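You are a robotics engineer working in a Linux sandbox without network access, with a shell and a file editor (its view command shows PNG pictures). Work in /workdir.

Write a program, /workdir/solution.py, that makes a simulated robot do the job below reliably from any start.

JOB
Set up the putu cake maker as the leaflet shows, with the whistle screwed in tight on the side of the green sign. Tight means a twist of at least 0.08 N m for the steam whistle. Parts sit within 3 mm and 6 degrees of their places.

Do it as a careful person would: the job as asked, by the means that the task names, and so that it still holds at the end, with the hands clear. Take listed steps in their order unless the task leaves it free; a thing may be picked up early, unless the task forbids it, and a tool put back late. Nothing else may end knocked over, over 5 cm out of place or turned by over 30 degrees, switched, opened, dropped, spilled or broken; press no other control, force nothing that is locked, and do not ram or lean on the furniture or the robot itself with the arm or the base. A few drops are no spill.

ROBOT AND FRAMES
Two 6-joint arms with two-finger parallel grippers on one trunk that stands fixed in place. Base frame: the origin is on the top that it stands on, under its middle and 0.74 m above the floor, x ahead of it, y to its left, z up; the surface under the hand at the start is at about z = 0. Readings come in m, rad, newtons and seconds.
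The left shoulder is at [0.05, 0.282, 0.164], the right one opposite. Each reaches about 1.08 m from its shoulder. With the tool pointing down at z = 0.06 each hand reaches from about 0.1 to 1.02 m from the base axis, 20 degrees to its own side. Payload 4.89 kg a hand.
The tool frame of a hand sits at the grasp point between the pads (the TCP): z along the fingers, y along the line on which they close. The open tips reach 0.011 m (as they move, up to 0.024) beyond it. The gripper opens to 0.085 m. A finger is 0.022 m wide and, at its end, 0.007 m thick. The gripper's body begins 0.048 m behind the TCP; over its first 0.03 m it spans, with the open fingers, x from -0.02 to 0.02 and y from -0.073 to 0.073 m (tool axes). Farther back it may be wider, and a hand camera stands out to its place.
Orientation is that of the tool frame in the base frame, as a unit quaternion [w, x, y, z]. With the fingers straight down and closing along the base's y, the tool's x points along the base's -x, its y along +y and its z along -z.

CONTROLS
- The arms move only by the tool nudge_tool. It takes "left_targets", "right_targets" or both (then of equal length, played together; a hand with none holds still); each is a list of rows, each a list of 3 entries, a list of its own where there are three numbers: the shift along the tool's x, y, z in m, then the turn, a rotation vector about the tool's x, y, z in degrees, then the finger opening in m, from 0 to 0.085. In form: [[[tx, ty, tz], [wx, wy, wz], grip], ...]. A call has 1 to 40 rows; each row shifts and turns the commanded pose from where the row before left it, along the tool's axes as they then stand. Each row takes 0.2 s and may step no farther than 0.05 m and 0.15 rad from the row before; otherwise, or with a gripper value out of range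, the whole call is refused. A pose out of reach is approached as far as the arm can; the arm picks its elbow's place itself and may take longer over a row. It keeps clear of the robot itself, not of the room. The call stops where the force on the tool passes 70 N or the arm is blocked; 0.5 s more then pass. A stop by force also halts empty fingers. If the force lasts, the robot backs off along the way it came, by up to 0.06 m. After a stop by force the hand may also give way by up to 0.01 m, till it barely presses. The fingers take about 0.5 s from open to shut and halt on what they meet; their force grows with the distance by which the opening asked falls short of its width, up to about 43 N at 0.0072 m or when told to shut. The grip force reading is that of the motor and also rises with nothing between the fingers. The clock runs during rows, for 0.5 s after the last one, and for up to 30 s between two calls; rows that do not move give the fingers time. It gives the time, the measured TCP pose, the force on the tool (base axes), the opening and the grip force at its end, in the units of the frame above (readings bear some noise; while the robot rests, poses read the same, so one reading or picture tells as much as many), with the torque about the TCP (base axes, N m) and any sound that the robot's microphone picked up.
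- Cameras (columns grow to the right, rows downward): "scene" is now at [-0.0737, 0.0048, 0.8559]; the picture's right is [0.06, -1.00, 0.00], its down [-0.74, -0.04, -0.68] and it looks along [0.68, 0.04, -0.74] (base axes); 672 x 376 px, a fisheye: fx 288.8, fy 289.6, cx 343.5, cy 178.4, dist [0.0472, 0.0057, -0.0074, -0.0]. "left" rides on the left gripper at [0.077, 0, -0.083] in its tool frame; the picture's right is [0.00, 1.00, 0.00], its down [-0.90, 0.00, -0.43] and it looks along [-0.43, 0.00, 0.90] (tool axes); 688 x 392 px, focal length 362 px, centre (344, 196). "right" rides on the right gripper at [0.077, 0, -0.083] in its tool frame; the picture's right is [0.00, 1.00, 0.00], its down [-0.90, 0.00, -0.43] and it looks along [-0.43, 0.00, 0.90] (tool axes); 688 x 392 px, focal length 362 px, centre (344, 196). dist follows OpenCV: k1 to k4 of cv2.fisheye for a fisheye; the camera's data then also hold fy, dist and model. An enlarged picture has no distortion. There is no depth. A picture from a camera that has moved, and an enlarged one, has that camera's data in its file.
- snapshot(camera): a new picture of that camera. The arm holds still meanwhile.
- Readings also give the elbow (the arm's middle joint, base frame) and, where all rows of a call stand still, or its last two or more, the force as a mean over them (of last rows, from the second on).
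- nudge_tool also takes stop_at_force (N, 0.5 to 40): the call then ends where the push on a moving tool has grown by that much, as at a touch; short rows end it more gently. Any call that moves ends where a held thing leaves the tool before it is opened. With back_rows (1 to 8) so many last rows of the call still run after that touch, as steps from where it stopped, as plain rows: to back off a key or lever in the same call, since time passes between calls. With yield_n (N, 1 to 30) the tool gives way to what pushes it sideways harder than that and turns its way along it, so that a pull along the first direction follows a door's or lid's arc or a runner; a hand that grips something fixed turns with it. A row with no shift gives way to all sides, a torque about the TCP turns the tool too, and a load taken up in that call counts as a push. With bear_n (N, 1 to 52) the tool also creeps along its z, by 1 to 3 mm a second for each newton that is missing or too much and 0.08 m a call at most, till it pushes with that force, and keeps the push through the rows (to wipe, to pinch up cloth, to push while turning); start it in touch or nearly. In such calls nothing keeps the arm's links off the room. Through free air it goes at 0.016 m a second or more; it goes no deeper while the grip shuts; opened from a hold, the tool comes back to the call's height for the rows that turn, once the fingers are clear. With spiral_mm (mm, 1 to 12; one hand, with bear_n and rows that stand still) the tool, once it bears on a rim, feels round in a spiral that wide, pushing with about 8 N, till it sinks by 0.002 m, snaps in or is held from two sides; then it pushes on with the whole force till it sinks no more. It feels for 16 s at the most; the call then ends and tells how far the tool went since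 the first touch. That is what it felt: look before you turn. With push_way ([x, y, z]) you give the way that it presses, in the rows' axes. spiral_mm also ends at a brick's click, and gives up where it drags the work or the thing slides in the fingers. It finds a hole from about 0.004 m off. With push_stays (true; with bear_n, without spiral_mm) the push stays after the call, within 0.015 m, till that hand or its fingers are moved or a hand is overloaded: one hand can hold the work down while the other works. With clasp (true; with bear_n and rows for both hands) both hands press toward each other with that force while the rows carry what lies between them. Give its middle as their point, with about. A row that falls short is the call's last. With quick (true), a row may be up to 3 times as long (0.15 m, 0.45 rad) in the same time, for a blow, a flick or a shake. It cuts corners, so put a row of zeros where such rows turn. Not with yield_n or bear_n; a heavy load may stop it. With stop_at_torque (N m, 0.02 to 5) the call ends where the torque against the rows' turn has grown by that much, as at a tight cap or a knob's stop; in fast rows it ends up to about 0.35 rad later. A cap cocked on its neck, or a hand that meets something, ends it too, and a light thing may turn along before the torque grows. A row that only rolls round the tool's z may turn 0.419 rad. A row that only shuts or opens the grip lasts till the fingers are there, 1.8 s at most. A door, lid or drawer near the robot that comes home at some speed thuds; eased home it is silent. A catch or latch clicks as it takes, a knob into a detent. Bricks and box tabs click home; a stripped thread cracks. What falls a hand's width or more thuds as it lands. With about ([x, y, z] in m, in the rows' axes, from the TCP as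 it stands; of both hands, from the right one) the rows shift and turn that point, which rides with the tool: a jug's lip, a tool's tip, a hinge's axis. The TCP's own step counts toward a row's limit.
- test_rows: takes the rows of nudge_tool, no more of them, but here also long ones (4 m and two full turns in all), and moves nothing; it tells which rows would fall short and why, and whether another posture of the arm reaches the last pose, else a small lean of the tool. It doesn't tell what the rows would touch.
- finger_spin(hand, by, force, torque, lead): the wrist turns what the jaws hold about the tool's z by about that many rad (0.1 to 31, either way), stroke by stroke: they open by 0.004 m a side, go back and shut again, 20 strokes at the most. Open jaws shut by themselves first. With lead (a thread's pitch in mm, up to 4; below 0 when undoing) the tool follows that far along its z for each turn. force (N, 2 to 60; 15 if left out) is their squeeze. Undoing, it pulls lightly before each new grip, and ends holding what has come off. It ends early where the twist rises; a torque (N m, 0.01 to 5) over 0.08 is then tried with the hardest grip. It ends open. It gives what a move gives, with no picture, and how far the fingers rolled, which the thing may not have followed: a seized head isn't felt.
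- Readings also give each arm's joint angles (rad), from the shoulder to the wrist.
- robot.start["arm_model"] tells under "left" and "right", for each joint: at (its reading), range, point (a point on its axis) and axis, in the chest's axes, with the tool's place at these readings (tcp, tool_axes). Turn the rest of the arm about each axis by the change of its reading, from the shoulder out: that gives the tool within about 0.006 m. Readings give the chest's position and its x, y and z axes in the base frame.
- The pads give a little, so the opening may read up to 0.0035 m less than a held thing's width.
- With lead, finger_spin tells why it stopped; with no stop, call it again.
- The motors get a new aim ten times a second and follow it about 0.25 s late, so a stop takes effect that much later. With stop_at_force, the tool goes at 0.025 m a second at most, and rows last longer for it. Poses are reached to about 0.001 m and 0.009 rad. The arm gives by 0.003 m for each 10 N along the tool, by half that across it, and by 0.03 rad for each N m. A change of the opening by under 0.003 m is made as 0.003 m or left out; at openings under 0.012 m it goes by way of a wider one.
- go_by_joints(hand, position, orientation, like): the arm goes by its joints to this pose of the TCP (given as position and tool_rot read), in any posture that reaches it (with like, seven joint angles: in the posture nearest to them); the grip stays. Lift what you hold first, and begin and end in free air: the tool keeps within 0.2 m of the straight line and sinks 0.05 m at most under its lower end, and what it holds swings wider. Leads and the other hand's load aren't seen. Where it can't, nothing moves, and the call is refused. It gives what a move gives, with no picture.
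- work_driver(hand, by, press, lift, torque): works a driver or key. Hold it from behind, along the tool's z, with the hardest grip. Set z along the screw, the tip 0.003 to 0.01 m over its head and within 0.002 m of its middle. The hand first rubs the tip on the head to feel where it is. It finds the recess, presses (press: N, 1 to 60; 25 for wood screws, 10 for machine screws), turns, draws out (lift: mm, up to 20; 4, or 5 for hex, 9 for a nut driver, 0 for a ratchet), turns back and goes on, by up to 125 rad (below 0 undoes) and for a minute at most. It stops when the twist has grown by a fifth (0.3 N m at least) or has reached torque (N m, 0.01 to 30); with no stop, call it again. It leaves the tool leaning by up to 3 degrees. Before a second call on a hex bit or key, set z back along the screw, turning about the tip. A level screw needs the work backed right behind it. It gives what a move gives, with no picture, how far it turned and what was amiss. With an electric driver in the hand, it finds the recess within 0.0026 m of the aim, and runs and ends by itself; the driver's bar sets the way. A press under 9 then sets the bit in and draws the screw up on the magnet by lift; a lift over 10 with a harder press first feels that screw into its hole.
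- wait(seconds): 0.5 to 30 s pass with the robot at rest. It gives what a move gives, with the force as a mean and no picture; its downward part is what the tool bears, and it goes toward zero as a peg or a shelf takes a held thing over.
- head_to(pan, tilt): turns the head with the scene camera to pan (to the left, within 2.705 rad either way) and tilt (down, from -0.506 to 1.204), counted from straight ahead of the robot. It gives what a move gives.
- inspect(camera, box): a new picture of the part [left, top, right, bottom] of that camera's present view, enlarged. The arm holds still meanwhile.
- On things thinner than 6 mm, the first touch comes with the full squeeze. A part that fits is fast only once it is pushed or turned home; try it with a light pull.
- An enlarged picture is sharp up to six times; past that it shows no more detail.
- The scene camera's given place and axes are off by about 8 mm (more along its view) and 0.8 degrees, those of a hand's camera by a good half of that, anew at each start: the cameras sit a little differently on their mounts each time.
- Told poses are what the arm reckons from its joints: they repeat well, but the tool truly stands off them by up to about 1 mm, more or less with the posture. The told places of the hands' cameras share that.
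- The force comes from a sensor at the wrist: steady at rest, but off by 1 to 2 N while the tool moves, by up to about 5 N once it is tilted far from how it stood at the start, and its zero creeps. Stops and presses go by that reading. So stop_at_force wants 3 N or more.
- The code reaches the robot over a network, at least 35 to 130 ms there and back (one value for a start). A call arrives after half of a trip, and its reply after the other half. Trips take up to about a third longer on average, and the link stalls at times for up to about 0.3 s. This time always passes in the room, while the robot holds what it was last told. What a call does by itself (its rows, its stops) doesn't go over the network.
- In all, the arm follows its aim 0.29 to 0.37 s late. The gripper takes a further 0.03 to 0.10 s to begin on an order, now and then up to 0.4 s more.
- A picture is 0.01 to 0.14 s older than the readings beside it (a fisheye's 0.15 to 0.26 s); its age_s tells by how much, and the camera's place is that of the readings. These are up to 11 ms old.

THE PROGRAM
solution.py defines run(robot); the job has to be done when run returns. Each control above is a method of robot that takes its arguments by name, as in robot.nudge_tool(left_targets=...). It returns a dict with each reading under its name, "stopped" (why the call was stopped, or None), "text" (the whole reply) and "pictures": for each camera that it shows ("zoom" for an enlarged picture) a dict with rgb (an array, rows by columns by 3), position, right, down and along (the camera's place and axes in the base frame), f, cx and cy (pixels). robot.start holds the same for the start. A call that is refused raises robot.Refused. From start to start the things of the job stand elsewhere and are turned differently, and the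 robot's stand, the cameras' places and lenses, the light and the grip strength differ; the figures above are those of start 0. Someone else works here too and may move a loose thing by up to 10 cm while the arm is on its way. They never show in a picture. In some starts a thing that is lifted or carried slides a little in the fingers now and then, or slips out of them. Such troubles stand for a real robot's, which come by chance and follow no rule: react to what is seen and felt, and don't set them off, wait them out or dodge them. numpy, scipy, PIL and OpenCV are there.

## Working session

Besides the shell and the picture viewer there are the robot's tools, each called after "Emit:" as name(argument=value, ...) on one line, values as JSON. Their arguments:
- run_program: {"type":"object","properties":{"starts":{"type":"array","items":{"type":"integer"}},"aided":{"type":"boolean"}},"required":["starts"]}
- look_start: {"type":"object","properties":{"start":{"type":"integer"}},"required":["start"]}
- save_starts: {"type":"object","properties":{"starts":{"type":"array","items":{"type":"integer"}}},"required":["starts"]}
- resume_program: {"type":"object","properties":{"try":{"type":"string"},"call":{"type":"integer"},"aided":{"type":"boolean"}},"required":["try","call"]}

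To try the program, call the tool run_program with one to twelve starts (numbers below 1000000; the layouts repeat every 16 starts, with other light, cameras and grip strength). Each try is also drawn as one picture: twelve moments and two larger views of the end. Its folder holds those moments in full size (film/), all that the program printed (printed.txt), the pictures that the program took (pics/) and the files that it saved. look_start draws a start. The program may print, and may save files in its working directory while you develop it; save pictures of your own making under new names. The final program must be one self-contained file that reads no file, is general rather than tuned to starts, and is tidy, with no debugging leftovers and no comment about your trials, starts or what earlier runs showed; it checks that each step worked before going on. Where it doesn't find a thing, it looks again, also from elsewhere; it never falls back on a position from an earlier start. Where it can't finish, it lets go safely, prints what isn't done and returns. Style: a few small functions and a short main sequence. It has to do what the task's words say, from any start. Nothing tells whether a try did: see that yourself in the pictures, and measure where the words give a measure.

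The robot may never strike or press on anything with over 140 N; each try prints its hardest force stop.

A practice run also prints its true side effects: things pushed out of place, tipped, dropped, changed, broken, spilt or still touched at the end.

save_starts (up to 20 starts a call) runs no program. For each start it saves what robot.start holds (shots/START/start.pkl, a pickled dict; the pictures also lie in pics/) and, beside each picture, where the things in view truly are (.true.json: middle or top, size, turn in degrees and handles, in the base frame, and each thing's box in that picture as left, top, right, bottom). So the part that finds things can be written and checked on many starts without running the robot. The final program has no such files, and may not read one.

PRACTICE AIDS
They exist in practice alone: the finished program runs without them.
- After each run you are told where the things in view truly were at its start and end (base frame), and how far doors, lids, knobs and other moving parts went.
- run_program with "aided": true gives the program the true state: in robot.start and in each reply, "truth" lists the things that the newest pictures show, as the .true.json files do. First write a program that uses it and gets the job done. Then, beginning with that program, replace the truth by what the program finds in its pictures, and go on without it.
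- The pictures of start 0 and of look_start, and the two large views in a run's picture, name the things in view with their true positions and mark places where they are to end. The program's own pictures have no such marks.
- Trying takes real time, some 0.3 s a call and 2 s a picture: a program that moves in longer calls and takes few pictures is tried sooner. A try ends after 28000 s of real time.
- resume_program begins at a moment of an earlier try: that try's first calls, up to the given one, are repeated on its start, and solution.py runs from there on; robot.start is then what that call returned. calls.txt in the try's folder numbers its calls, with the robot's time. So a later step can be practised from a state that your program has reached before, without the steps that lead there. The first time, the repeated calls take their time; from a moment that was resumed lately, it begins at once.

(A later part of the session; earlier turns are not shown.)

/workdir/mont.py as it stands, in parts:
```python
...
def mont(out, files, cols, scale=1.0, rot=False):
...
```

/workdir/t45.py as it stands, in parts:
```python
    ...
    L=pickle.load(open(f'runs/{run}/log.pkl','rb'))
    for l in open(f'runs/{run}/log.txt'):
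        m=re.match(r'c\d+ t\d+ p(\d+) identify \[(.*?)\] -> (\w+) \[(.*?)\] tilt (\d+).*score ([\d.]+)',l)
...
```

Emit:
run_program(starts=[96,97,98,99,100,101,102,103,104,105,106,107])

```text
start 96: the program ran to its end; ended at 766 s after 381 calls; force stops 0; side effects: none; picture: runs/034_start96/film.png
truly, at the start (base frame, m): putu boiler middle [0.212, -0.15, 0.05], turned -81.0 degrees; boiler lid middle [0.533, -0.195, 0.028], turned 169.0 degrees; steam nozzle middle [0.225, 0.22, 0.032], turned 123.0 degrees; brass strainer middle [0.171, 0.08, 0.02], turned 179.0 degrees; putu bamboo mould middle [0.217, -0.458, 0.042], turned 60.0 degrees; steam nozzle middle [0.31, 0.075, 0.034], turned -90.0 degrees; brass strainer middle [0.441, 0.01, 0.023], turned 136.0 degrees; putu bamboo mould middle [0.338, -0.379, 0.042], turned 151.0 degrees; steam nozzle middle [0.381, 0.116, 0.032], turned -113.0 degrees; brass strainer middle [0.448, 0.142, 0.023], turned -84.0 degrees; putu bamboo mould middle [0.327, -0.495, 0.042], turned 39.0 degrees; steam nozzle middle [0.359, 0.232, 0.032], turned -22.0 degrees; brass strainer middle [0.457, 0.247, 0.023], turned -89.0 degrees; putu bamboo mould middle [0.498, -0.402, 0.042], turned -146.0 degrees; steam whistle middle [0.31, -0.44, 0.049], turned -90.0 degrees; putu cake maker leaflet middle [0.635, 0.11, 0.133], turned -90.0 degrees
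truly, at the end (base frame, m): putu boiler middle [0.235, -0.14, 0.05], turned -81.0 degrees; boiler lid middle [0.236, -0.14, 0.095], turned -81.0 degrees; steam nozzle middle [0.242, -0.183, 0.096], turned 57.0 degrees; brass strainer middle [0.251, -0.244, 0.115], turned -96.0 degrees; putu bamboo mould middle [0.23, -0.097, 0.136], turned 24.0 degrees; steam nozzle middle [0.219, -0.035, 0.096], turned -96.0 degrees; brass strainer middle [0.22, -0.035, 0.115], turned 131.0 degrees; putu bamboo mould middle [0.219, -0.035, 0.136], turned 145.0 degrees; steam nozzle middle [0.229, -0.097, 0.096], turned -180.0 degrees; brass strainer middle [0.23, -0.097, 0.115], turned -88.0 degrees; putu bamboo mould middle [0.241, -0.183, 0.136], turned 62.0 degrees; steam nozzle middle [0.251, -0.244, 0.096], turned -73.0 degrees; brass strainer middle [0.242, -0.183, 0.115], turned -96.0 degrees; putu bamboo mould middle [0.251, -0.244, 0.136], turned 178.0 degrees; steam whistle middle [0.196, -0.146, 0.111], turned -49.0 degrees
The putu cake maker is set up.

start 97: the program ran to its end; ended at 738 s after 359 calls; force stops 0; side effects: none; picture: runs/034_start97/film.png
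truly, at the start (base frame, m): putu boiler middle [0.275, -0.23, 0.05], turned -90.0 degrees; boiler lid middle [0.43, -0.23, 0.03], turned -90.0 degrees; steam nozzle middle [0.249, 0.126, 0.032], turned 145.0 degrees; brass strainer middle [0.173, -0.016, 0.023], turned -180.0 degrees; steam nozzle middle [0.296, 0.011, 0.032], turned -142.0 degrees; brass strainer middle [0.348, 0.151, 0.023], turned -174.0 degrees; putu bamboo mould middle [0.363, -0.529, 0.042], turned -19.0 degrees; steam nozzle middle [0.372, -0.025, 0.034], turned -90.0 degrees; brass strainer middle [0.319, 0.089, 0.023], turned -47.0 degrees; putu bamboo mould middle [0.375, -0.416, 0.042], turned -117.0 degrees; steam nozzle middle [0.442, 0.02, 0.027], turned -65.0 degrees; brass strainer middle [0.427, 0.146, 0.023], turned 121.0 degrees; putu bamboo mould middle [0.472, -0.519, 0.042], turned -167.0 degrees; putu cake maker leaflet middle [0.627, -0.018, 0.133], turned -89.0 degrees
truly, at the end (base frame, m): putu boiler middle [0.295, -0.213, 0.05], turned -90.0 degrees; boiler lid middle [0.295, -0.212, 0.095], turned -90.0 degrees; steam nozzle middle [0.295, -0.256, 0.096], turned 100.0 degrees; brass strainer middle [0.295, -0.106, 0.115], turned -180.0 degrees; putu bamboo mould middle [0.295, -0.168, 0.136], turned -161.0 degrees; steam nozzle middle [0.296, -0.168, 0.096], turned -81.0 degrees; brass strainer middle [0.294, -0.256, 0.115], turned -172.0 degrees; putu bamboo mould middle [0.294, -0.255, 0.136], turned -19.0 degrees; steam nozzle middle [0.295, -0.106, 0.096], turned -104.0 degrees; brass strainer middle [0.296, -0.168, 0.115], turned -48.0 degrees; putu bamboo mould middle [0.295, -0.106, 0.136], turned -117.0 degrees; steam nozzle middle [0.295, -0.318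, 0.096], turned 133.0 degrees; brass strainer middle [0.295, -0.318, 0.115], turned 122.0 degrees; putu bamboo mould middle [0.295, -0.317, 0.136], turned 148.0 degrees; steam whistle middle [0.255, -0.212, 0.111], turned -57.0 degrees
Mishap: the boiler is no longer where it was.
The putu cake maker is set up.

start 98: the program ran to its end; ended at 789 s after 380 calls; force stops 0; side effects: none; picture: runs/034_start98/film.png
truly, at the start (base frame, m): putu boiler middle [0.249, -0.168, 0.05], turned 108.0 degrees; boiler lid middle [0.43, -0.105, 0.03], turned -91.0 degrees; steam nozzle middle [0.175, 0.117, 0.032], turned -117.0 degrees; brass strainer middle [0.232, 0.268, 0.023], turned 9.0 degrees; putu bamboo mould middle [0.204, -0.388, 0.042], turned 12.0 degrees; steam nozzle middle [0.299, 0.102, 0.034], turned -91.0 degrees; brass strainer middle [0.301, 0.187, 0.023], turned -91.0 degrees; putu bamboo mould middle [0.428, -0.412, 0.042], turned -84.0 degrees; steam nozzle middle [0.463, 0.232, 0.032], turned 71.0 degrees; brass strainer middle [0.366, 0.138, 0.023], turned -124.0 degrees; putu bamboo mould middle [0.548, -0.348, 0.018], turned 91.0 degrees; steam nozzle middle [0.336, 0.255, 0.032], turned -167.0 degrees; brass strainer middle [0.495, 0.087, 0.023], turned 142.0 degrees; putu bamboo mould middle [0.348, -0.442, 0.042], turned 32.0 degrees; steam whistle middle [0.29, -0.412, 0.049], turned -91.0 degrees; blue work board middle [0.335, -0.103, 0.014], turned -91.0 degrees
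truly, at the end (base frame, m): putu boiler middle [0.249, -0.168, 0.05], turned 108.0 degrees; boiler lid middle [0.248, -0.167, 0.095], turned 108.0 degrees; steam nozzle middle [0.261, -0.209, 0.096], turned -175.0 degrees; brass strainer middle [0.215, -0.067, 0.115], turned -121.0 degrees; putu bamboo mould middle [0.282, -0.268, 0.136], turned -1.0 degrees; steam nozzle middle [0.281, -0.268, 0.096], turned -88.0 degrees; brass strainer middle [0.235, -0.125, 0.115], turned -89.0 degrees; putu bamboo mould middle [0.235, -0.125, 0.136], turned -81.0 degrees; steam nozzle middle [0.216, -0.066, 0.096], turned 72.0 degrees; brass strainer middle [0.282, -0.268, 0.115], turned -32.0 degrees; putu bamboo mould middle [0.216, -0.067, 0.136], turned -56.0 degrees; steam nozzle middle [0.235, -0.125, 0.096], turned 166.0 degrees; brass strainer middle [0.261, -0.209, 0.115], turned 132.0 degrees; putu bamboo mould middle [0.262, -0.209, 0.136], turned 5.0 degrees; steam whistle middle [0.287, -0.155, 0.111], turned -86.0 degrees
Mishap: the fingers missed the nozzle.
The putu cake maker is set up.

start 99: the program ran to its end; ended at 718 s after 347 calls; force stops 0; side effects: none; picture: runs/034_start99/film.png
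truly, at the start (base frame, m): putu boiler middle [0.274, -0.146, 0.05], turned -92.0 degrees; boiler lid middle [0.435, -0.195, 0.03], turned -100.0 degrees; steam nozzle middle [0.177, 0.12, 0.032], turned 82.0 degrees; brass strainer middle [0.193, 0.225, 0.023], turned 148.0 degrees; steam nozzle middle [0.456, 0.013, 0.032], turned -72.0 degrees; brass strainer middle [0.303, 0.144, 0.023], turned -92.0 degrees; steam nozzle middle [0.38, 0.102, 0.027], turned 110.0 degrees; brass strainer middle [0.438, 0.227, 0.023], turned -10.0 degrees; putu bamboo mould middle [0.342, -0.406, 0.042], turned 102.0 degrees; steam nozzle middle [0.365, 0.168, 0.032], turned -173.0 degrees; brass strainer middle [0.353, 0.234, 0.023], turned 121.0 degrees; putu bamboo mould middle [0.457, -0.423, 0.042], turned 28.0 degrees; putu cake maker leaflet middle [0.635, 0.11, 0.133], turned -90.0 degrees; blue work board middle [0.334, -0.147, 0.014], turned -92.0 degrees
truly, at the end (base frame, m): putu boiler middle [0.274, -0.146, 0.05], turned -92.0 degrees; boiler lid middle [0.274, -0.145, 0.095], turned -91.0 degrees; steam nozzle middle [0.275, -0.101, 0.096], turned 139.0 degrees; brass strainer middle [0.275, -0.102, 0.115], turned -95.0 degrees; putu bamboo mould middle [0.273, -0.189, 0.136], turned -105.0 degrees; steam nozzle middle [0.277, -0.04, 0.096], turned -73.0 degrees; brass strainer middle [0.277, -0.04, 0.115], turned -94.0 degrees; putu bamboo mould middle [0.271, -0.251, 0.136], turned -97.0 degrees; steam nozzle middle [0.271, -0.251, 0.096], turned -51.0 degrees; brass strainer middle [0.271, -0.251, 0.115], turned -27.0 degrees; putu bamboo mould middle [0.277, -0.039, 0.136], turned 101.0 degrees; steam nozzle middle [0.273, -0.19, 0.096], turned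 141.0 degrees; brass strainer middle [0.273, -0.19, 0.115], turned 120.0 degrees; putu bamboo mould middle [0.275, -0.101, 0.136], turned 65.0 degrees; steam whistle middle [0.234, -0.144, 0.111], turned -92.0 degrees
The putu cake maker is set up.

start 100: the program ran to its end; ended at 871 s after 433 calls; force stops 0; side effects: none; picture: runs/034_start100/film.png
truly, at the start (base frame, m): putu boiler middle [0.165, -0.199, 0.049], turned 5.0 degrees; boiler lid middle [0.437, -0.151, 0.03], turned -89.0 degrees; steam nozzle middle [0.17, 0.071, 0.032], turned -43.0 degrees; brass strainer middle [0.229, 0.191, 0.023], turned 37.0 degrees; putu bamboo mould middle [0.23, -0.411, 0.042], turned -4.0 degrees; steam nozzle middle [0.329, 0.227, 0.032], turned -147.0 degrees; brass strainer middle [0.371, 0.09, 0.023], turned 141.0 degrees; putu bamboo mould middle [0.356, -0.443, 0.042], turned -91.0 degrees; steam nozzle middle [0.33, -0.03, 0.032], turned -7.0 degrees; brass strainer middle [0.36, 0.159, 0.023], turned 15.0 degrees; putu bamboo mould middle [0.343, -0.355, 0.042], turned 27.0 degrees; steam nozzle middle [0.496, 0.057, 0.027], turned 48.0 degrees; brass strainer middle [0.46, 0.196, 0.023], turned 119.0 degrees; putu bamboo mould middle [0.32, -0.516, 0.042], turned -72.0 degrees; steam whistle middle [0.307, -0.463, 0.049], turned -89.0 degrees; blue work board middle [0.342, -0.152, 0.014], turned -89.0 degrees
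truly, at the end (base frame, m): putu boiler middle [0.211, -0.162, 0.05], turned 3.0 degrees; boiler lid middle [0.21, -0.162, 0.095], turned 3.0 degrees; steam nozzle middle [0.105, -0.168, 0.096], turned -39.0 degrees; brass strainer middle [0.165, -0.164, 0.115], turned 12.0 degrees; putu bamboo mould middle [0.104, -0.168, 0.136], turned 29.0 degrees; steam nozzle middle [0.254, -0.159, 0.096], turned -144.0 degrees; putu bamboo mould middle [0.254, -0.16, 0.136], turned -88.0 degrees; steam nozzle middle [0.166, -0.164, 0.096], turned -48.0 degrees; brass strainer middle [0.254, -0.16, 0.115], turned 13.0 degrees; putu bamboo mould middle [0.165, -0.164, 0.136], turned 31.0 degrees; steam nozzle middle [0.316, -0.156, 0.096], turned -10.0 degrees; brass strainer middle [0.315, -0.155, 0.115], turned 126.0 degrees; putu bamboo mould middle [0.315, -0.155, 0.136], turned -69.0 degrees; steam whistle middle [0.213, -0.202, 0.111], turned -24.0 degrees
Mishap: the boiler is no longer where it was.
Mishap: the boiler doesn't slide.
Mishap: the boiler is no longer where it was.
Mishap: the boiler is no longer where it was.
Mishap: the boiler is no longer where it was.
Mishap: the boiler is no longer where it was.
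The putu cake maker is set up.

start 101: the program ran to its end; ended at 705 s after 359 calls; force stops 0; side effects: none; picture: runs/034_start101/film.png
truly, at the start (base frame, m): putu boiler middle [0.241, -0.15, 0.05], turned -104.0 degrees; boiler lid middle [0.43, -0.13, 0.03], turned -90.0 degrees; steam nozzle middle [0.22, 0.075, 0.034], turned -90.0 degrees; brass strainer middle [0.187, 0.172, 0.023], turned 151.0 degrees; putu bamboo mould middle [0.207, -0.383, 0.042], turned 137.0 degrees; steam nozzle middle [0.441, 0.234, 0.032], turned 88.0 degrees; brass strainer middle [0.296, 0.16, 0.023], turned -90.0 degrees; putu bamboo mould middle [0.282, -0.39, 0.042], turned 147.0 degrees; steam nozzle middle [0.415, 0.05, 0.033], turned 97.0 degrees; brass strainer middle [0.346, 0.227, 0.023], turned 98.0 degrees; putu bamboo mould middle [0.327, -0.484, 0.042], turned 83.0 degrees; steam nozzle middle [0.494, 0.054, 0.032], turned 54.0 degrees; brass strainer middle [0.364, 0.143, 0.023], turned -112.0 degrees; putu bamboo mould middle [0.466, -0.383, 0.042], turned 75.0 degrees; steam whistle middle [0.295, -0.44, 0.049], turned -90.0 degrees; blue work board middle [0.335, -0.13, 0.014], turned -90.0 degrees
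truly, at the end (base frame, m): putu boiler middle [0.26, -0.134, 0.05], turned -103.0 degrees; boiler lid middle [0.261, -0.135, 0.095], turned -103.0 degrees; steam nozzle middle [0.284, -0.032, 0.096], turned -73.0 degrees; brass strainer middle [0.25, -0.177, 0.115], turned 47.0 degrees; putu bamboo mould middle [0.27, -0.093, 0.136], turned -176.0 degrees; steam nozzle middle [0.237, -0.238, 0.096], turned 149.0 degrees; brass strainer middle [0.271, -0.092, 0.115], turned -86.0 degrees; putu bamboo mould middle [0.284, -0.032, 0.136], turned 149.0 degrees; steam nozzle middle [0.271, -0.092, 0.096], turned 144.0 degrees; brass strainer middle [0.236, -0.238, 0.115], turned 57.0 degrees; putu bamboo mould middle [0.236, -0.239, 0.136], turned 145.0 degrees; steam nozzle middle [0.251, -0.177, 0.096], turned -4.0 degrees; brass strainer middle [0.284, -0.032, 0.115], turned -110.0 degrees; putu bamboo mould middle [0.25, -0.178, 0.136], turned 77.0 degrees; steam whistle middle [0.222, -0.126, 0.111], turned -38.0 degrees
The putu cake maker is set up.

start 102: the program ran to its end; ended at 795 s after 395 calls; force stops 0; side effects: none; picture: runs/034_start102/film.png
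truly, at the start (base frame, m): putu boiler middle [0.276, -0.178, 0.05], turned -90.0 degrees; boiler lid middle [0.517, -0.3, 0.029], turned -172.0 degrees; steam nozzle middle [0.176, 0.036, 0.032], turned 127.0 degrees; brass strainer middle [0.19, 0.178, 0.023], turned -35.0 degrees; putu bamboo mould middle [0.181, -0.487, 0.042], turned 120.0 degrees; steam nozzle middle [0.418, -0.154, 0.032], turned -148.0 degrees; brass strainer middle [0.334, 0.205, 0.023], turned 53.0 degrees; putu bamboo mould middle [0.332, -0.386, 0.042], turned 12.0 degrees; steam nozzle middle [0.31, 0.093, 0.032], turned 104.0 degrees; brass strainer middle [0.467, 0.183, 0.023], turned 158.0 degrees; putu bamboo mould middle [0.283, -0.571, 0.042], turned 105.0 degrees; steam nozzle middle [0.469, -0.072, 0.032], turned 45.0 degrees; brass strainer middle [0.417, 0.096, 0.023], turned 119.0 degrees; putu bamboo mould middle [0.408, -0.428, 0.042], turned 43.0 degrees; steam whistle middle [0.296, -0.488, 0.049], turned -90.0 degrees; putu cake maker leaflet middle [0.632, 0.018, 0.133], turned -90.0 degrees
truly, at the end (base frame, m): putu boiler middle [0.276, -0.178, 0.05], turned -90.0 degrees; boiler lid middle [0.275, -0.177, 0.095], turned -90.0 degrees; steam nozzle middle [0.275, -0.071, 0.096], turned 127.0 degrees; brass strainer middle [0.275, -0.132, 0.115], turned -142.0 degrees; putu bamboo mould middle [0.275, -0.221, 0.136], turned 165.0 degrees; steam nozzle middle [0.275, -0.132, 0.096], turned -103.0 degrees; brass strainer middle [0.275, -0.222, 0.115], turned 53.0 degrees; putu bamboo mould middle [0.274, -0.071, 0.136], turned 12.0 degrees; steam nozzle middle [0.274, -0.284, 0.096], turned 42.0 degrees; brass strainer middle [0.275, -0.284, 0.115], turned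 157.0 degrees; putu bamboo mould middle [0.274, -0.284, 0.136], turned 179.0 degrees; steam nozzle middle [0.275, -0.222, 0.096], turned -1.0 degrees; brass strainer middle [0.274, -0.071, 0.115], turned 122.0 degrees; putu bamboo mould middle [0.274, -0.132, 0.136], turned -2.0 degrees; steam whistle middle [0.235, -0.177, 0.111], turned -73.0 degrees
The putu cake maker is set up.

start 103: the program ran to its end; ended at 718 s after 366 calls; force stops 0; side effects: none; picture: runs/034_start103/film.png
truly, at the start (base frame, m): putu boiler middle [0.228, -0.073, 0.05], turned -73.0 degrees; boiler lid middle [0.489, -0.172, 0.03], turned 7.0 degrees; steam nozzle middle [0.185, 0.272, 0.032], turned -108.0 degrees; brass strainer middle [0.24, 0.159, 0.023], turned -133.0 degrees; putu bamboo mould middle [0.17, -0.309, 0.042], turned -107.0 degrees; steam nozzle middle [0.468, 0.153, 0.032], turned -149.0 degrees; brass strainer middle [0.338, 0.257, 0.023], turned 104.0 degrees; putu bamboo mould middle [0.345, -0.461, 0.042], turned -61.0 degrees; steam nozzle middle [0.423, -0.048, 0.032], turned 118.0 degrees; brass strainer middle [0.402, 0.064, 0.023], turned -177.0 degrees; putu bamboo mould middle [0.458, -0.374, 0.042], turned 142.0 degrees; steam nozzle middle [0.474, 0.074, 0.032], turned 91.0 degrees; brass strainer middle [0.469, 0.273, 0.023], turned -158.0 degrees; putu bamboo mould middle [0.39, -0.388, 0.042], turned -162.0 degrees; steam whistle middle [0.284, -0.411, 0.049], turned -91.0 degrees; putu cake maker leaflet middle [0.631, 0.149, 0.133], turned -90.0 degrees
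truly, at the end (base frame, m): putu boiler middle [0.228, -0.073, 0.05], turned -73.0 degrees; boiler lid middle [0.228, -0.072, 0.095], turned -73.0 degrees; steam nozzle middle [0.196, 0.029, 0.096], turned 119.0 degrees; brass strainer middle [0.195, 0.029, 0.115], turned -73.0 degrees; putu bamboo mould middle [0.196, 0.029, 0.136], turned -149.0 degrees; steam nozzle middle [0.24, -0.114, 0.096], turned -176.0 degrees; brass strainer middle [0.239, -0.114, 0.115], turned 104.0 degrees; putu bamboo mould middle [0.259, -0.173, 0.136], turned -89.0 degrees; steam nozzle middle [0.259, -0.173, 0.096], turned 13.0 degrees; brass strainer middle [0.214, -0.03, 0.115], turned 96.0 degrees; putu bamboo mould middle [0.239, -0.114, 0.136], turned 144.0 degrees; steam nozzle middle [0.214, -0.03, 0.096], turned 33.0 degrees; brass strainer middle [0.258, -0.174, 0.115], turned -168.0 degrees; putu bamboo mould middle [0.214, -0.03, 0.136], turned 170.0 degrees; steam whistle middle [0.19, -0.084, 0.111], turned -87.0 degrees
Mishap: the fingers missed the nozzle.
The putu cake maker is set up.

start 104: the program ran to its end; ended at 783 s after 400 calls; force stops 0; side effects: none; picture: runs/034_start104/film.png
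truly, at the start (base frame, m): putu boiler middle [0.215, -0.054, 0.05], turned -120.0 degrees; boiler lid middle [0.437, -0.046, 0.03], turned -90.0 degrees; steam nozzle middle [0.19, 0.22, 0.032], turned -13.0 degrees; putu bamboo mould middle [0.227, -0.311, 0.042], turned -96.0 degrees; steam nozzle middle [0.406, 0.227, 0.032], turned -66.0 degrees; brass strainer middle [0.422, 0.337, 0.023], turned 5.0 degrees; putu bamboo mould middle [0.325, -0.444, 0.042], turned -31.0 degrees; steam nozzle middle [0.38, 0.16, 0.034], turned -90.0 degrees; brass strainer middle [0.334, 0.242, 0.023], turned 82.0 degrees; putu bamboo mould middle [0.505, -0.324, 0.042], turned 163.0 degrees; steam nozzle middle [0.456, 0.159, 0.034], turned -90.0 degrees; brass strainer middle [0.475, 0.248, 0.023], turned -178.0 degrees; putu bamboo mould middle [0.384, -0.221, 0.042], turned -127.0 degrees; steam whistle middle [0.3, -0.355, 0.049], turned -90.0 degrees; putu cake maker leaflet middle [0.63, 0.194, 0.133], turned -91.0 degrees; blue work board middle [0.342, -0.045, 0.014], turned -90.0 degrees
truly, at the end (base frame, m): putu boiler middle [0.215, -0.054, 0.05], turned -120.0 degrees; boiler lid middle [0.215, -0.054, 0.095], turned -120.0 degrees; steam nozzle middle [0.236, -0.016, 0.096], turned 43.0 degrees; brass strainer middle [0.236, -0.016, 0.115], turned 12.0 degrees; putu bamboo mould middle [0.235, -0.016, 0.136], turned -89.0 degrees; steam nozzle middle [0.162, -0.146, 0.096], turned -155.0 degrees; brass strainer middle [0.162, -0.145, 0.115], turned -85.0 degrees; putu bamboo mould middle [0.192, -0.092, 0.136], turned -31.0 degrees; steam nozzle middle [0.267, 0.039, 0.096], turned -104.0 degrees; brass strainer middle [0.267, 0.038, 0.115], turned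 -171.0 degrees; putu bamboo mould middle [0.162, -0.146, 0.136], turned 179.0 degrees; steam nozzle middle [0.193, -0.092, 0.096], turned -45.0 degrees; brass strainer middle [0.192, -0.092, 0.115], turned -177.0 degrees; putu bamboo mould middle [0.267, 0.038, 0.136], turned -127.0 degrees; steam whistle middle [0.18, -0.034, 0.111], turned -105.0 degrees
Mishap: the left arm was stopped: stopped in row 5 (left hand): the held thing left the tool; the commanded pose is now the measured one.
Mishap: the right arm was stopped: stopped in row 5 (right hand): the held thing left the tool; the commanded pose is now the measured one.
The putu cake maker is set up.

start 105: the program ran to its end; ended at 842 s after 424 calls; force stops 0; side effects: none; picture: runs/034_start105/film.png
truly, at the start (base frame, m): putu boiler middle [0.198, -0.049, 0.05], turned -119.0 degrees; boiler lid middle [0.444, -0.029, 0.03], turned 79.0 degrees; brass strainer middle [0.173, 0.262, 0.023], turned -179.0 degrees; putu bamboo mould middle [0.167, -0.313, 0.042], turned -102.0 degrees; steam nozzle middle [0.319, 0.237, 0.032], turned 9.0 degrees; brass strainer middle [0.485, 0.178, 0.023], turned 85.0 degrees; putu bamboo mould middle [0.285, -0.439, 0.042], turned 147.0 degrees; steam nozzle middle [0.372, 0.175, 0.034], turned -90.0 degrees; brass strainer middle [0.357, 0.304, 0.023], turned -31.0 degrees; putu bamboo mould middle [0.305, -0.259, 0.042], turned 67.0 degrees; steam nozzle middle [0.468, 0.277, 0.032], turned -133.0 degrees; brass strainer middle [0.482, 0.35, 0.023], turned 82.0 degrees; putu bamboo mould middle [0.393, -0.259, 0.042], turned 127.0 degrees; steam whistle middle [0.295, -0.34, 0.049], turned -90.0 degrees; putu cake maker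 leaflet middle [0.635, 0.21, 0.133], turned -90.0 degrees; blue work board middle [0.335, -0.03, 0.014], turned -90.0 degrees
truly, at the end (base frame, m): putu boiler middle [0.198, -0.049, 0.05], turned -119.0 degrees; boiler lid middle [0.198, -0.049, 0.095], turned -119.0 degrees; steam nozzle middle [0.177, -0.087, 0.096], turned 91.0 degrees; brass strainer middle [0.177, -0.088, 0.115], turned -56.0 degrees; putu bamboo mould middle [0.178, -0.088, 0.136], turned -132.0 degrees; steam nozzle middle [0.219, -0.011, 0.096], turned 40.0 degrees; brass strainer middle [0.146, -0.142, 0.115], turned -6.0 degrees; putu bamboo mould middle [0.147, -0.142, 0.136], turned 177.0 degrees; steam nozzle middle [0.249, 0.043, 0.096], turned -91.0 degrees; brass strainer middle [0.249, 0.043, 0.115], turned -30.0 degrees; putu bamboo mould middle [0.249, 0.043, 0.136], turned 69.0 degrees; steam nozzle middle [0.146, -0.142, 0.096], turned 137.0 degrees; brass strainer middle [0.218, -0.011, 0.115], turned 81.0 degrees; putu bamboo mould middle [0.218, -0.011, 0.136], turned 143.0 degrees; steam whistle middle [0.163, -0.03, 0.111], turned -102.0 degrees
The putu cake maker is set up.

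start 106: the program ran to its end; ended at 693 s after 347 calls; force stops 0; side effects: none; picture: runs/034_start106/film.png
truly, at the start (base frame, m): putu boiler middle [0.224, -0.198, 0.05], turned -84.0 degrees; boiler lid middle [0.419, -0.218, 0.03], turned 96.0 degrees; steam nozzle middle [0.233, 0.032, 0.032], turned 67.0 degrees; brass strainer middle [0.188, 0.141, 0.023], turned -139.0 degrees; steam nozzle middle [0.463, -0.035, 0.033], turned 143.0 degrees; brass strainer middle [0.321, 0.089, 0.023], turned -4.0 degrees; putu bamboo mould middle [0.408, -0.568, 0.042], turned -138.0 degrees; steam nozzle middle [0.386, 0.06, 0.032], turned -116.0 degrees; brass strainer middle [0.38, 0.129, 0.023], turned 63.0 degrees; putu bamboo mould middle [0.468, -0.529, 0.042], turned 1.0 degrees; steam nozzle middle [0.458, 0.155, 0.032], turned -173.0 degrees; brass strainer middle [0.301, 0.152, 0.023], turned -151.0 degrees; putu bamboo mould middle [0.456, -0.45, 0.042], turned 87.0 degrees; putu cake maker leaflet middle [0.635, 0.01, 0.133], turned -90.0 degrees; blue work board middle [0.343, -0.217, 0.014], turned -89.0 degrees
truly, at the end (base frame, m): putu boiler middle [0.272, -0.19, 0.05], turned -85.0 degrees; boiler lid middle [0.271, -0.189, 0.095], turned -84.0 degrees; steam nozzle middle [0.26, -0.084, 0.096], turned 70.0 degrees; brass strainer middle [0.276, -0.233, 0.115], turned -140.0 degrees; putu bamboo mould middle [0.266, -0.145, 0.136], turned -157.0 degrees; steam nozzle middle [0.267, -0.146, 0.096], turned -148.0 degrees; brass strainer middle [0.259, -0.084, 0.115], turned 0.0 degrees; putu bamboo mould middle [0.281, -0.295, 0.136], turned -177.0 degrees; steam nozzle middle [0.275, -0.233, 0.096],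 turned -170.0 degrees; brass strainer middle [0.266, -0.146, 0.115], turned 68.0 degrees; putu bamboo mould middle [0.275, -0.233, 0.136], turned -9.0 degrees; steam nozzle middle [0.282, -0.295, 0.096], turned 152.0 degrees; brass strainer middle [0.281, -0.295, 0.115], turned -141.0 degrees; putu bamboo mould middle [0.259, -0.085, 0.136], turned 93.0 degrees; steam whistle middle [0.232, -0.193, 0.111], turned -81.0 degrees
The putu cake maker is set up.

start 107: the program ran to its end; ended at 826 s after 424 calls; force stops 0; side effects: none; picture: runs/034_start107/film.png
truly, at the start (base frame, m): putu boiler middle [0.275, -0.13, 0.05], turned -90.0 degrees; boiler lid middle [0.43, -0.13, 0.03], turned -90.0 degrees; steam nozzle middle [0.254, 0.227, 0.032], turned -99.0 degrees; brass strainer middle [0.178, 0.09, 0.023], turned 173.0 degrees; putu bamboo mould middle [0.227, -0.384, 0.042], turned -116.0 degrees; steam nozzle middle [0.296, 0.075, 0.034], turned -90.0 degrees; brass strainer middle [0.357, 0.14, 0.023], turned -76.0 degrees; putu bamboo mould middle [0.502, -0.406, 0.042], turned -96.0 degrees; steam nozzle middle [0.358, 0.217, 0.032], turned 96.0 degrees; brass strainer middle [0.469, 0.236, 0.023], turned 174.0 degrees; putu bamboo mould middle [0.395, -0.46, 0.042], turned -78.0 degrees; steam nozzle middle [0.448, 0.075, 0.034], turned -90.0 degrees; brass strainer middle [0.486, 0.164, 0.023], turned 108.0 degrees; putu bamboo mould middle [0.426, -0.382, 0.042], turned -173.0 degrees; steam whistle middle [0.295, -0.44, 0.049], turned -90.0 degrees; blue work board middle [0.335, -0.13, 0.014], turned -90.0 degrees
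truly, at the end (base frame, m): putu boiler middle [0.275, -0.13, 0.05], turned -90.0 degrees; boiler lid middle [0.275, -0.129, 0.095], turned -90.0 degrees; steam nozzle middle [0.275, -0.235, 0.096], turned 80.0 degrees; brass strainer middle [0.274, -0.023, 0.115], turned 171.0 degrees; putu bamboo mould middle [0.274, -0.022, 0.136], turned -147.0 degrees; steam nozzle middle [0.275, -0.023, 0.096], turned -31.0 degrees; brass strainer middle [0.275, -0.085, 0.115], turned -77.0 degrees; putu bamboo mould middle [0.275, -0.236, 0.136], turned -51.0 degrees; steam nozzle middle [0.274, -0.173, 0.096], turned 52.0 degrees; brass strainer middle [0.274, -0.236, 0.115], turned 172.0 degrees; putu bamboo mould middle [0.275, -0.172, 0.136], turned -77.0 degrees; steam nozzle middle [0.274, -0.085, 0.096], turned -44.0 degrees; brass strainer middle [0.274, -0.172, 0.115], turned 107.0 degrees; putu bamboo mould middle [0.275, -0.084, 0.136], turned 143.0 degrees; steam whistle middle [0.235, -0.129, 0.111], turned -87.0 degrees
Mishap: the right arm was stopped: stopped in row 8 (right hand): the held thing left the tool; the commanded pose is now the measured one.
The putu cake maker is set up.
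```

View /workdir/runs/034_start100/film.png

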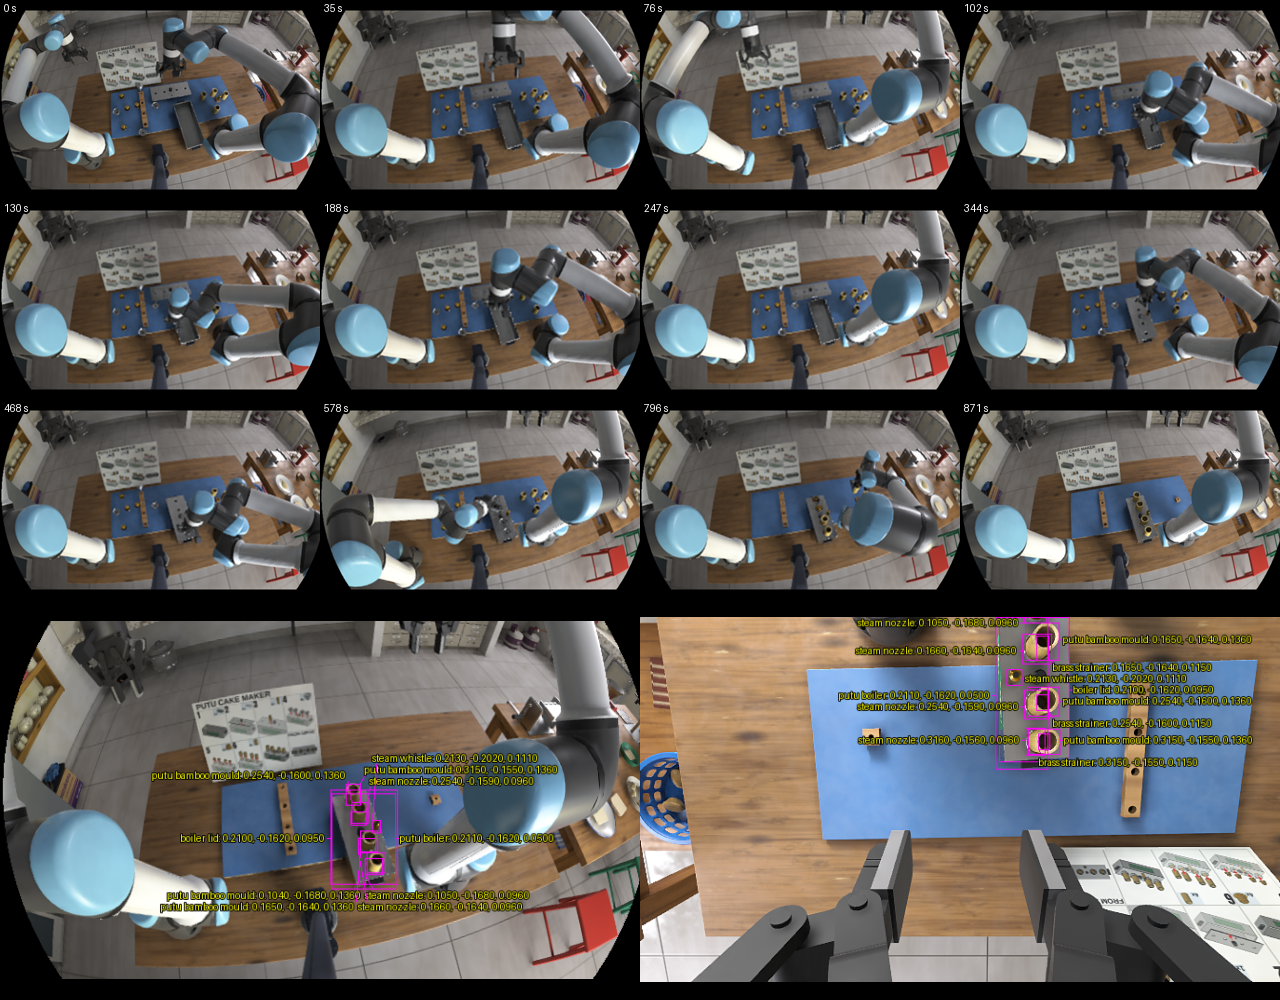

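```bash
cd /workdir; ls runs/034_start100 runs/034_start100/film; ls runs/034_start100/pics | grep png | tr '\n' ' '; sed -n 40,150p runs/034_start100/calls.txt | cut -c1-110
```

```text
runs/034_start100:
calls.txt
film
film.png
pics
printed.txt
solution.py

runs/034_start100/film:
00_0s.png
01_35s.png
02_76s.png
03_102s.png
04_130s.png
05_188s.png
06_247s.png
07_344s.png
08_468s.png
09_578s.png
10_796s.png
11_871s.png
000_left.png 000_right.png 000_scene.png 008_zoom.png 015_zoom.png 017_left.png 018_right.png 022_right.png 026_right.png 027_zoom.png 028_zoom.png 030_zoom.png 031_zoom.png 033_zoom.png 034_zoom.png 039_right.png 040_zoom.png 041_zoom.png 048_left.png 049_zoom.png 050_zoom.png 051_zoom.png 053_zoom.png 054_zoom.png 055_zoom.png 063_zoom.png 069_right.png 072_right.png 076_right.png 080_zoom.png 094_right.png 098_right.png 099_zoom.png 103_zoom.png 111_left.png 114_left.png 120_zoom.png 126_right.png 129_right.png 133_zoom.png 139_right.png 142_right.png 146_zoom.png 154_left.png 157_left.png 163_zoom.png 174_right.png 177_zoom.png 178_zoom.png 182_zoom.png 190_zoom.png 198_zoom.png 201_zoom.png 210_zoom.png 218_zoom.png 221_zoom.png 232_zoom.png 235_zoom.png 243_zoom.png 251_zoom.png 254_zoom.png 263_zoom.png 270_zoom.png 275_zoom.png 284_zoom.png 291_zoom.png 295_zoom.png 303_zoom.png 311_zoom.png 316_zoom.png 324_zoom.png 332_zoom.png 335_zoom.png 343_zoom.png 351_zoom.png 356_zoom.png 364_zoom.png 372_zoom.png 375_zoom.png 383_zoom.png 390_zoom.png 396_zoom.png 404_zoom.png 411_zoom.png 415_zoom.png 423_zoom.png 430_zoom.png 433_zoom.png 442_zoom.png 449_zoom.png 452_zoom.png 460_zoom.png 468_zoom.png 471_zoom.png 474_zoom.png 477_zoom.png 480_zoom.png 40 79.2 s inspect
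41 81.5 s inspect
42 84.0 s inspect
43 86.3 s inspect
44 88.7 s inspect
45 94.3 s test_rows
46 97.3 s nudge_tool
47 97.5 s test_rows
48 101.9 s nudge_tool
49 102.0 s inspect
50 103.7 s nudge_tool
51 105.3 s nudge_tool
52 105.5 s test_rows
53 108.1 s nudge_tool
54 108.2 s snapshot
55 108.5 s test_rows
56 110.7 s nudge_tool
57 110.8 s snapshot
58 112.3 s test_rows
59 114.5 s nudge_tool
60 114.7 s snapshot
61 118.0 s test_rows
62 121.2 s nudge_tool
63 121.3 s inspect
64 121.6 s test_rows
65 123.2 s nudge_tool
66 126.0 s nudge_tool
67 127.3 s nudge_tool
68 130.0 s nudge_tool
69 131.8 s nudge_tool
70 133.8 s nudge_tool
71 135.4 s nudge_tool
72 136.9 s nudge_tool
73 137.2 s test_rows
74 140.6 s nudge_tool
75 140.7 s snapshot
76 141.2 s test_rows
77 144.5 s nudge_tool
78 144.7 s snapshot
79 145.7 s inspect
80 153.4 s test_rows
81 156.4 s nudge_tool
82 156.5 s inspect
83 158.3 s nudge_tool
84 160.3 s nudge_tool
85 160.6 s test_rows
86 164.2 s nudge_tool
87 164.4 s test_rows
88 168.4 s nudge_tool
89 168.5 s snapshot
90 169.0 s test_rows
91 172.4 s nudge_tool
92 172.5 s snapshot
93 177.8 s test_rows
94 181.9 s nudge_tool
95 182.2 s test_rows
96 186.4 s nudge_tool
97 186.5 s inspect
98 188.4 s nudge_tool
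99 190.2 s nudge_tool
100 190.4 s test_rows
101 193.0 s nudge_tool
102 193.2 s snapshot
103 193.6 s test_rows
104 195.1 s nudge_tool
105 195.3 s snapshot
106 200.9 s test_rows
107 208.7 s nudge_tool
108 208.8 s inspect
109 210.7 s nudge_tool
110 212.3 s nudge_tool
111 212.8 s test_rows
112 218.9 s nudge_tool
113 219.1 s snapshot
114 219.5 s test_rows
115 222.9 s nudge_tool
116 223.0 s snapshot
117 228.4 s test_rows
118 236.2 s nudge_tool
119 236.4 s inspect
120 238.2 s nudge_tool
121 239.8 s nudge_tool
122 240.2 s test_rows
123 247.3 s nudge_tool
124 247.6 s test_rows
125 251.8 s nudge_tool
126 251.9 s snapshot
127 252.2 s test_rows
128 253.8 s nudge_tool
129 253.9 s snapshot
130 259.2 s test_rows
131 263.4 s nudge_tool
132 263.6 s test_rows
133 267.8 s nudge_tool
134 267.9 s inspect
135 268.4 s test_rows
136 270.0 s nudge_tool
137 272.7 s nudge_tool
138 274.1 s nudge_tool
139 275.8 s nudge_tool
140 278.0 s nudge_tool
141 280.0 s nudge_tool
142 280.3 s test_rows
143 283.7 s nudge_tool
144 283.8 s snapshot
145 284.1 s test_rows
146 287.1 s nudge_tool
147 287.2 s inspect
148 287.3 s inspect
149 289.6 s test_rows
150 293.3 s nudge_tool
```

```bash
cd /workdir && python3 - <<'E'
import cv2
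from mont import mont
P='runs/034_start100/pics/'
ims=[]
for n in ['063_zoom','080_zoom','099_zoom','103_zoom','120_zoom','133_zoom','146_zoom','163_zoom','375_zoom','396_zoom','390_zoom','471_zoom']:
    im=cv2.imread(P+n+'.png')[:,:,::-1].copy(); cv2.putText(im,n,(5,22),0,.7,(0,255,255),2); ims.append(im)
mont('v/a.png',ims,3,0.7)
E
cat runs/034_start100/pics/063_zoom.json; cat draw.py mont.py
```

```text
{"position": [0.0636, -0.1532, 0.3213], "right": [-0.0818, 0.9967, -0.0047], "down": [0.8652, 0.0734, 0.4959], "along": [0.4945, 0.0365, -0.8684], "f": 362.0, "cx": 344.0, "cy": 196.0, "age_s": 0.05}def draw(view,things,s=1,crop=None,im=None,text=True):
    im=cv2.resize(view.rgb[:,:,::-1],None,fx=s,fy=s,interpolation=cv2.INTER_CUBIC) if im is None else im
    for t in things:
        if t.shape.edges:
            pts,_,_=view.outline(t)
            for u in (view.pixels(pts)+0.5)*s-0.5: cv2.circle(im,tuple(np.round(u*16).astype(int)),16 if s>1.5 else 10,(0,0,255),-1,cv2.LINE_AA,4)
        else:
            for u in (view.pixels(t.skin)+0.5)*s-0.5: cv2.circle(im,tuple(np.round(np.clip(u,-1e4,1e4)).astype(int)),0,(0,255,0),-1)
        u=np.clip(view.pixels(t.middle)*s,-1e4,1e4)
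        if text: cv2.putText(im,'%s%.2f/%d'%(t.shape.name[0],t.score,angle(t.axis,Z)/DEG),(int(u[0])-20,int(u[1])-18),0,0.4,(255,0,255),1)
    if crop is not None:
        u=(view.pixels(crop[0])*s).astype(int); h=int(crop[1]*view.scale(crop[0])*s); im=cv2.resize(cv2.getRectSubPix(im,(2*h,2*h),(float(u[0]),float(u[1]))),(crop[2],)*2,interpolation=cv2.INTER_AREA)
    return im
import sys, cv2, numpy as np
def mont(out, files, cols, scale=1.0, rot=False):
    ims=[cv2.imread(f) if isinstance(f,str) else f for f in files]
    if rot: ims=[cv2.rotate(i,cv2.ROTATE_180) for i in ims]
    ims=[cv2.resize(i,None,fx=scale,fy=scale,interpolation=cv2.INTER_AREA if scale<1 else cv2.INTER_CUBIC) for i in ims]
    h=max(i.shape[0] for i in ims); w=max(i.shape[1] for i in ims)
    rows=(len(ims)+cols-1)//cols
    M=np.zeros((rows*h,cols*w,3),np.uint8)
    for k,i in enumerate(ims):
        M[k//cols*h:k//cols*h+i.shape[0],k%cols*w:k%cols*w+i.shape[1]]=i
        if isinstance(files[k],str):
            cv2.putText(M,'/'.join(files[k].split('/')[-3::2]),(k%cols*w+3,k//cols*h+12),0,0.4,(0,255,255),1)
    cv2.imwrite(out,M)
if __name__=='__main__':
    mont(sys.argv[1], sys.argv[4:], int(sys.argv[2]), float(sys.argv[3]))
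```

View /workdir/v/a.png

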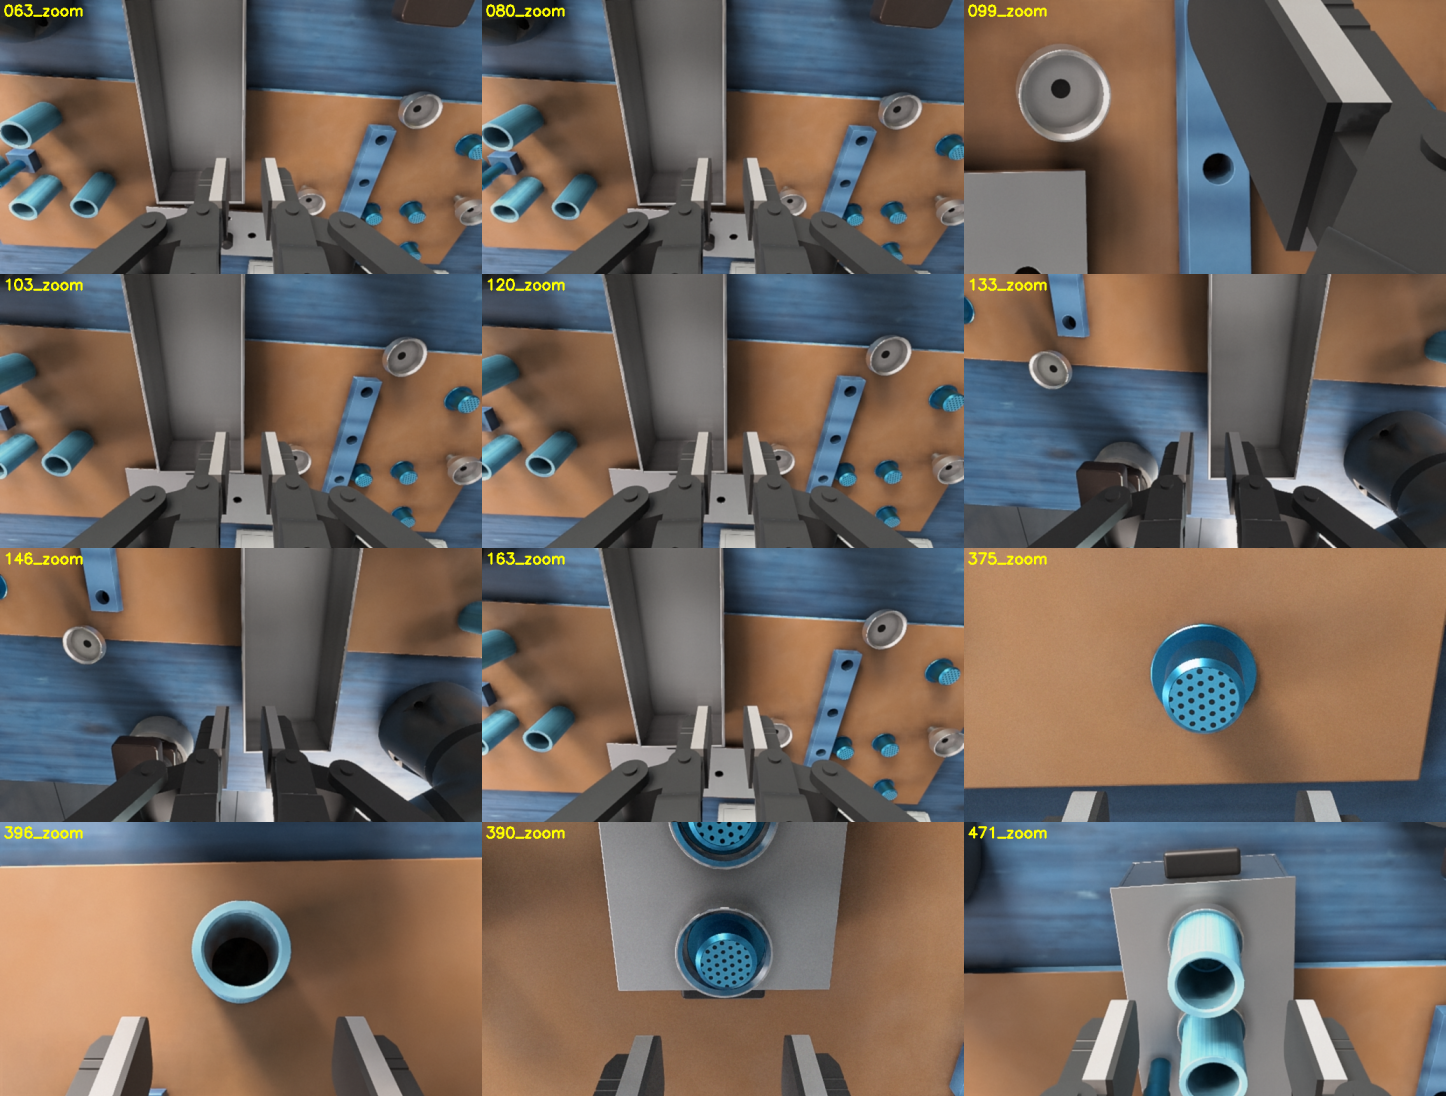

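```bash
cd /workdir && grep -H "recheck \(True\|False\) boiler" runs/0{28,30,31,32,33}_*/log.txt | sed 's/runs\///; s/\/log.txt//' | cut -c1-190; python3 - <<'E'
import cv2
from mont import mont
P='runs/034_start100/pics/'
ims=[]
for n in ['324_zoom','332_zoom','335_zoom','404_zoom','411_zoom','471_zoom']:
    im=cv2.imread(P+n+'.png'); cv2.putText(im,n,(5,22),0,.7,(0,255,255),2); ims.append(im)
mont('v/a.png',ims,3,0.6)
E
for n in 332 335 411; do cut -c1-60 runs/034_start100/pics/${n}_zoom.json; echo; done
```

```text
028_start1:c50 t98 p21 recheck False boiler [ 275.7 -230.    48.9] tilt 1 yaw 89.8 score 0.34 moved [0. 0. 0.] 0.0 deg err [ 0.7  0.  -1.1] (true tilt 0)
028_start1:c64 t128 p27 recheck False boiler [ 275.7 -230.    48.9] tilt 1 yaw 89.8 score 0.31 moved [0. 0. 0.] 0.0 deg err [ 0.7  0.  -1.1] (true tilt 0)
028_start1:c76 t156 p31 recheck False boiler [ 275.7 -230.    48.9] tilt 1 yaw 89.8 score 0.28 moved [0. 0. 0.] 0.0 deg err [ 0.7  0.  -1.1] (true tilt 0)
028_start1:c89 t184 p36 recheck True boiler [ 275.1 -231.    49.6] tilt 0 yaw 90.0 score 0.37 moved [-0.8 -1.2  0.7] 0.4 deg err [ 0.1 -1.  -0.4] (true tilt 0)
028_start10:c49 t102 p20 recheck False boiler [ 226.1 -199.1   48.1] tilt 1 yaw 95.9 score 0.31 moved [0. 0. 0.] 0.0 deg err [ 2.1 -1.1 -1.9] (true tilt 0)
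028_start10:c60 t122 p23 recheck True boiler [ 224.3 -199.8   47.4] tilt 1 yaw 95.8 score 0.35 moved [-1.2 -0.9 -0.7] 1.0 deg err [ 0.3 -1.8 -2.6] (true tilt 0)
028_start12:c52 t108 p23 recheck True boiler [165.6 -40.6  46.8] tilt 2 yaw 81.5 score 0.38 moved [-0.   2.3  0.2] 0.2 deg err [-1.4  3.4 -3.2] (true tilt 0)
028_start14:c49 t96 p20 recheck True boiler [ 127.7 -192.    46.9] tilt 4 yaw 175.1 score 0.50 moved [-0.1 -0.2  0.5] 0.3 deg err [-1.3 -0.  -0.1] (true tilt 4)
028_start4:c58 t126 p25 recheck True boiler [ 164.3 -198.2   48.9] tilt 5 yaw 4.5 score 0.41 moved [-1.6 -0.2  1.1] 0.5 deg err [-0.7  0.8 -0.1] (true tilt 5)
030_start37:c48 t79 p19 recheck True boiler [ 239.5 -148.6   46.6] tilt 2 yaw 76.4 score 0.53 moved [-1.2  1.2 -2.8] 1.1 deg err [-1.5  1.4 -3.4] (true tilt 0)
030_start48:c56 t101 p27 recheck True boiler [ 211.  -152.    48.2] tilt 2 yaw 98.6 score 0.35 moved [-0.5 -1.8 -0.5] 1.0 deg err [-1.  -2.  -1.8] (true tilt 0)
031_start49:c50 t86 p21 recheck True boiler [ 275.1 -229.    49.4] tilt 0 yaw 89.8 score 0.52 moved [-0.8 -1.7  2.2] 0.7 deg err [ 0.1  1.  -0.6] (true tilt 0)
031_start53:c50 t85 p21 recheck True boiler [ 240.8 -148.    47.9] tilt 1 yaw 76.4 score 0.39 moved [-0.1  1.5 -1.8] 0.5 deg err [-0.2  2.  -2.1] (true tilt 0)
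031_start60:c50 t83 p21 recheck True boiler [166.6 -42.5  49. ] tilt 1 yaw 81.6 score 0.54 moved [-0.5  1.  -0.1] 0.2 deg err [-0.4  1.5 -1. ] (true tilt 0)
032_start53:c50 t101 p21 recheck True boiler [ 240.8 -149.    48.3] tilt 1 yaw 76.3 score 0.43 moved [-0.2  0.8 -1.2] 0.2 deg err [-0.2  1.  -1.7] (true tilt 0)
032_start60:c51 t103 p22 recheck True boiler [165.8 -39.8  47.1] tilt 2 yaw 81.7 score 0.51 moved [-0.1  4.1 -3. ] 0.1 deg err [-1.2  4.2 -2.9] (true tilt 0)
033_start60:c48 t112 p19 recheck True boiler [167.3 -43.4  49.5] tilt 0 yaw 81.6 score 0.62 moved [-0.2  0.4 -0.5] 0.2 deg err [ 0.3  0.6 -0.5] (true tilt 0)
{"position": [0.0286, -0.1725, 0.3025], "right": [-0.0594, 0

{"position": [0.1603, 0.1535, 0.2035], "right": [-0.4962, 0.

{"position": [0.1167, -0.1601, 0.334], "right": [-0.5486, 0.
```

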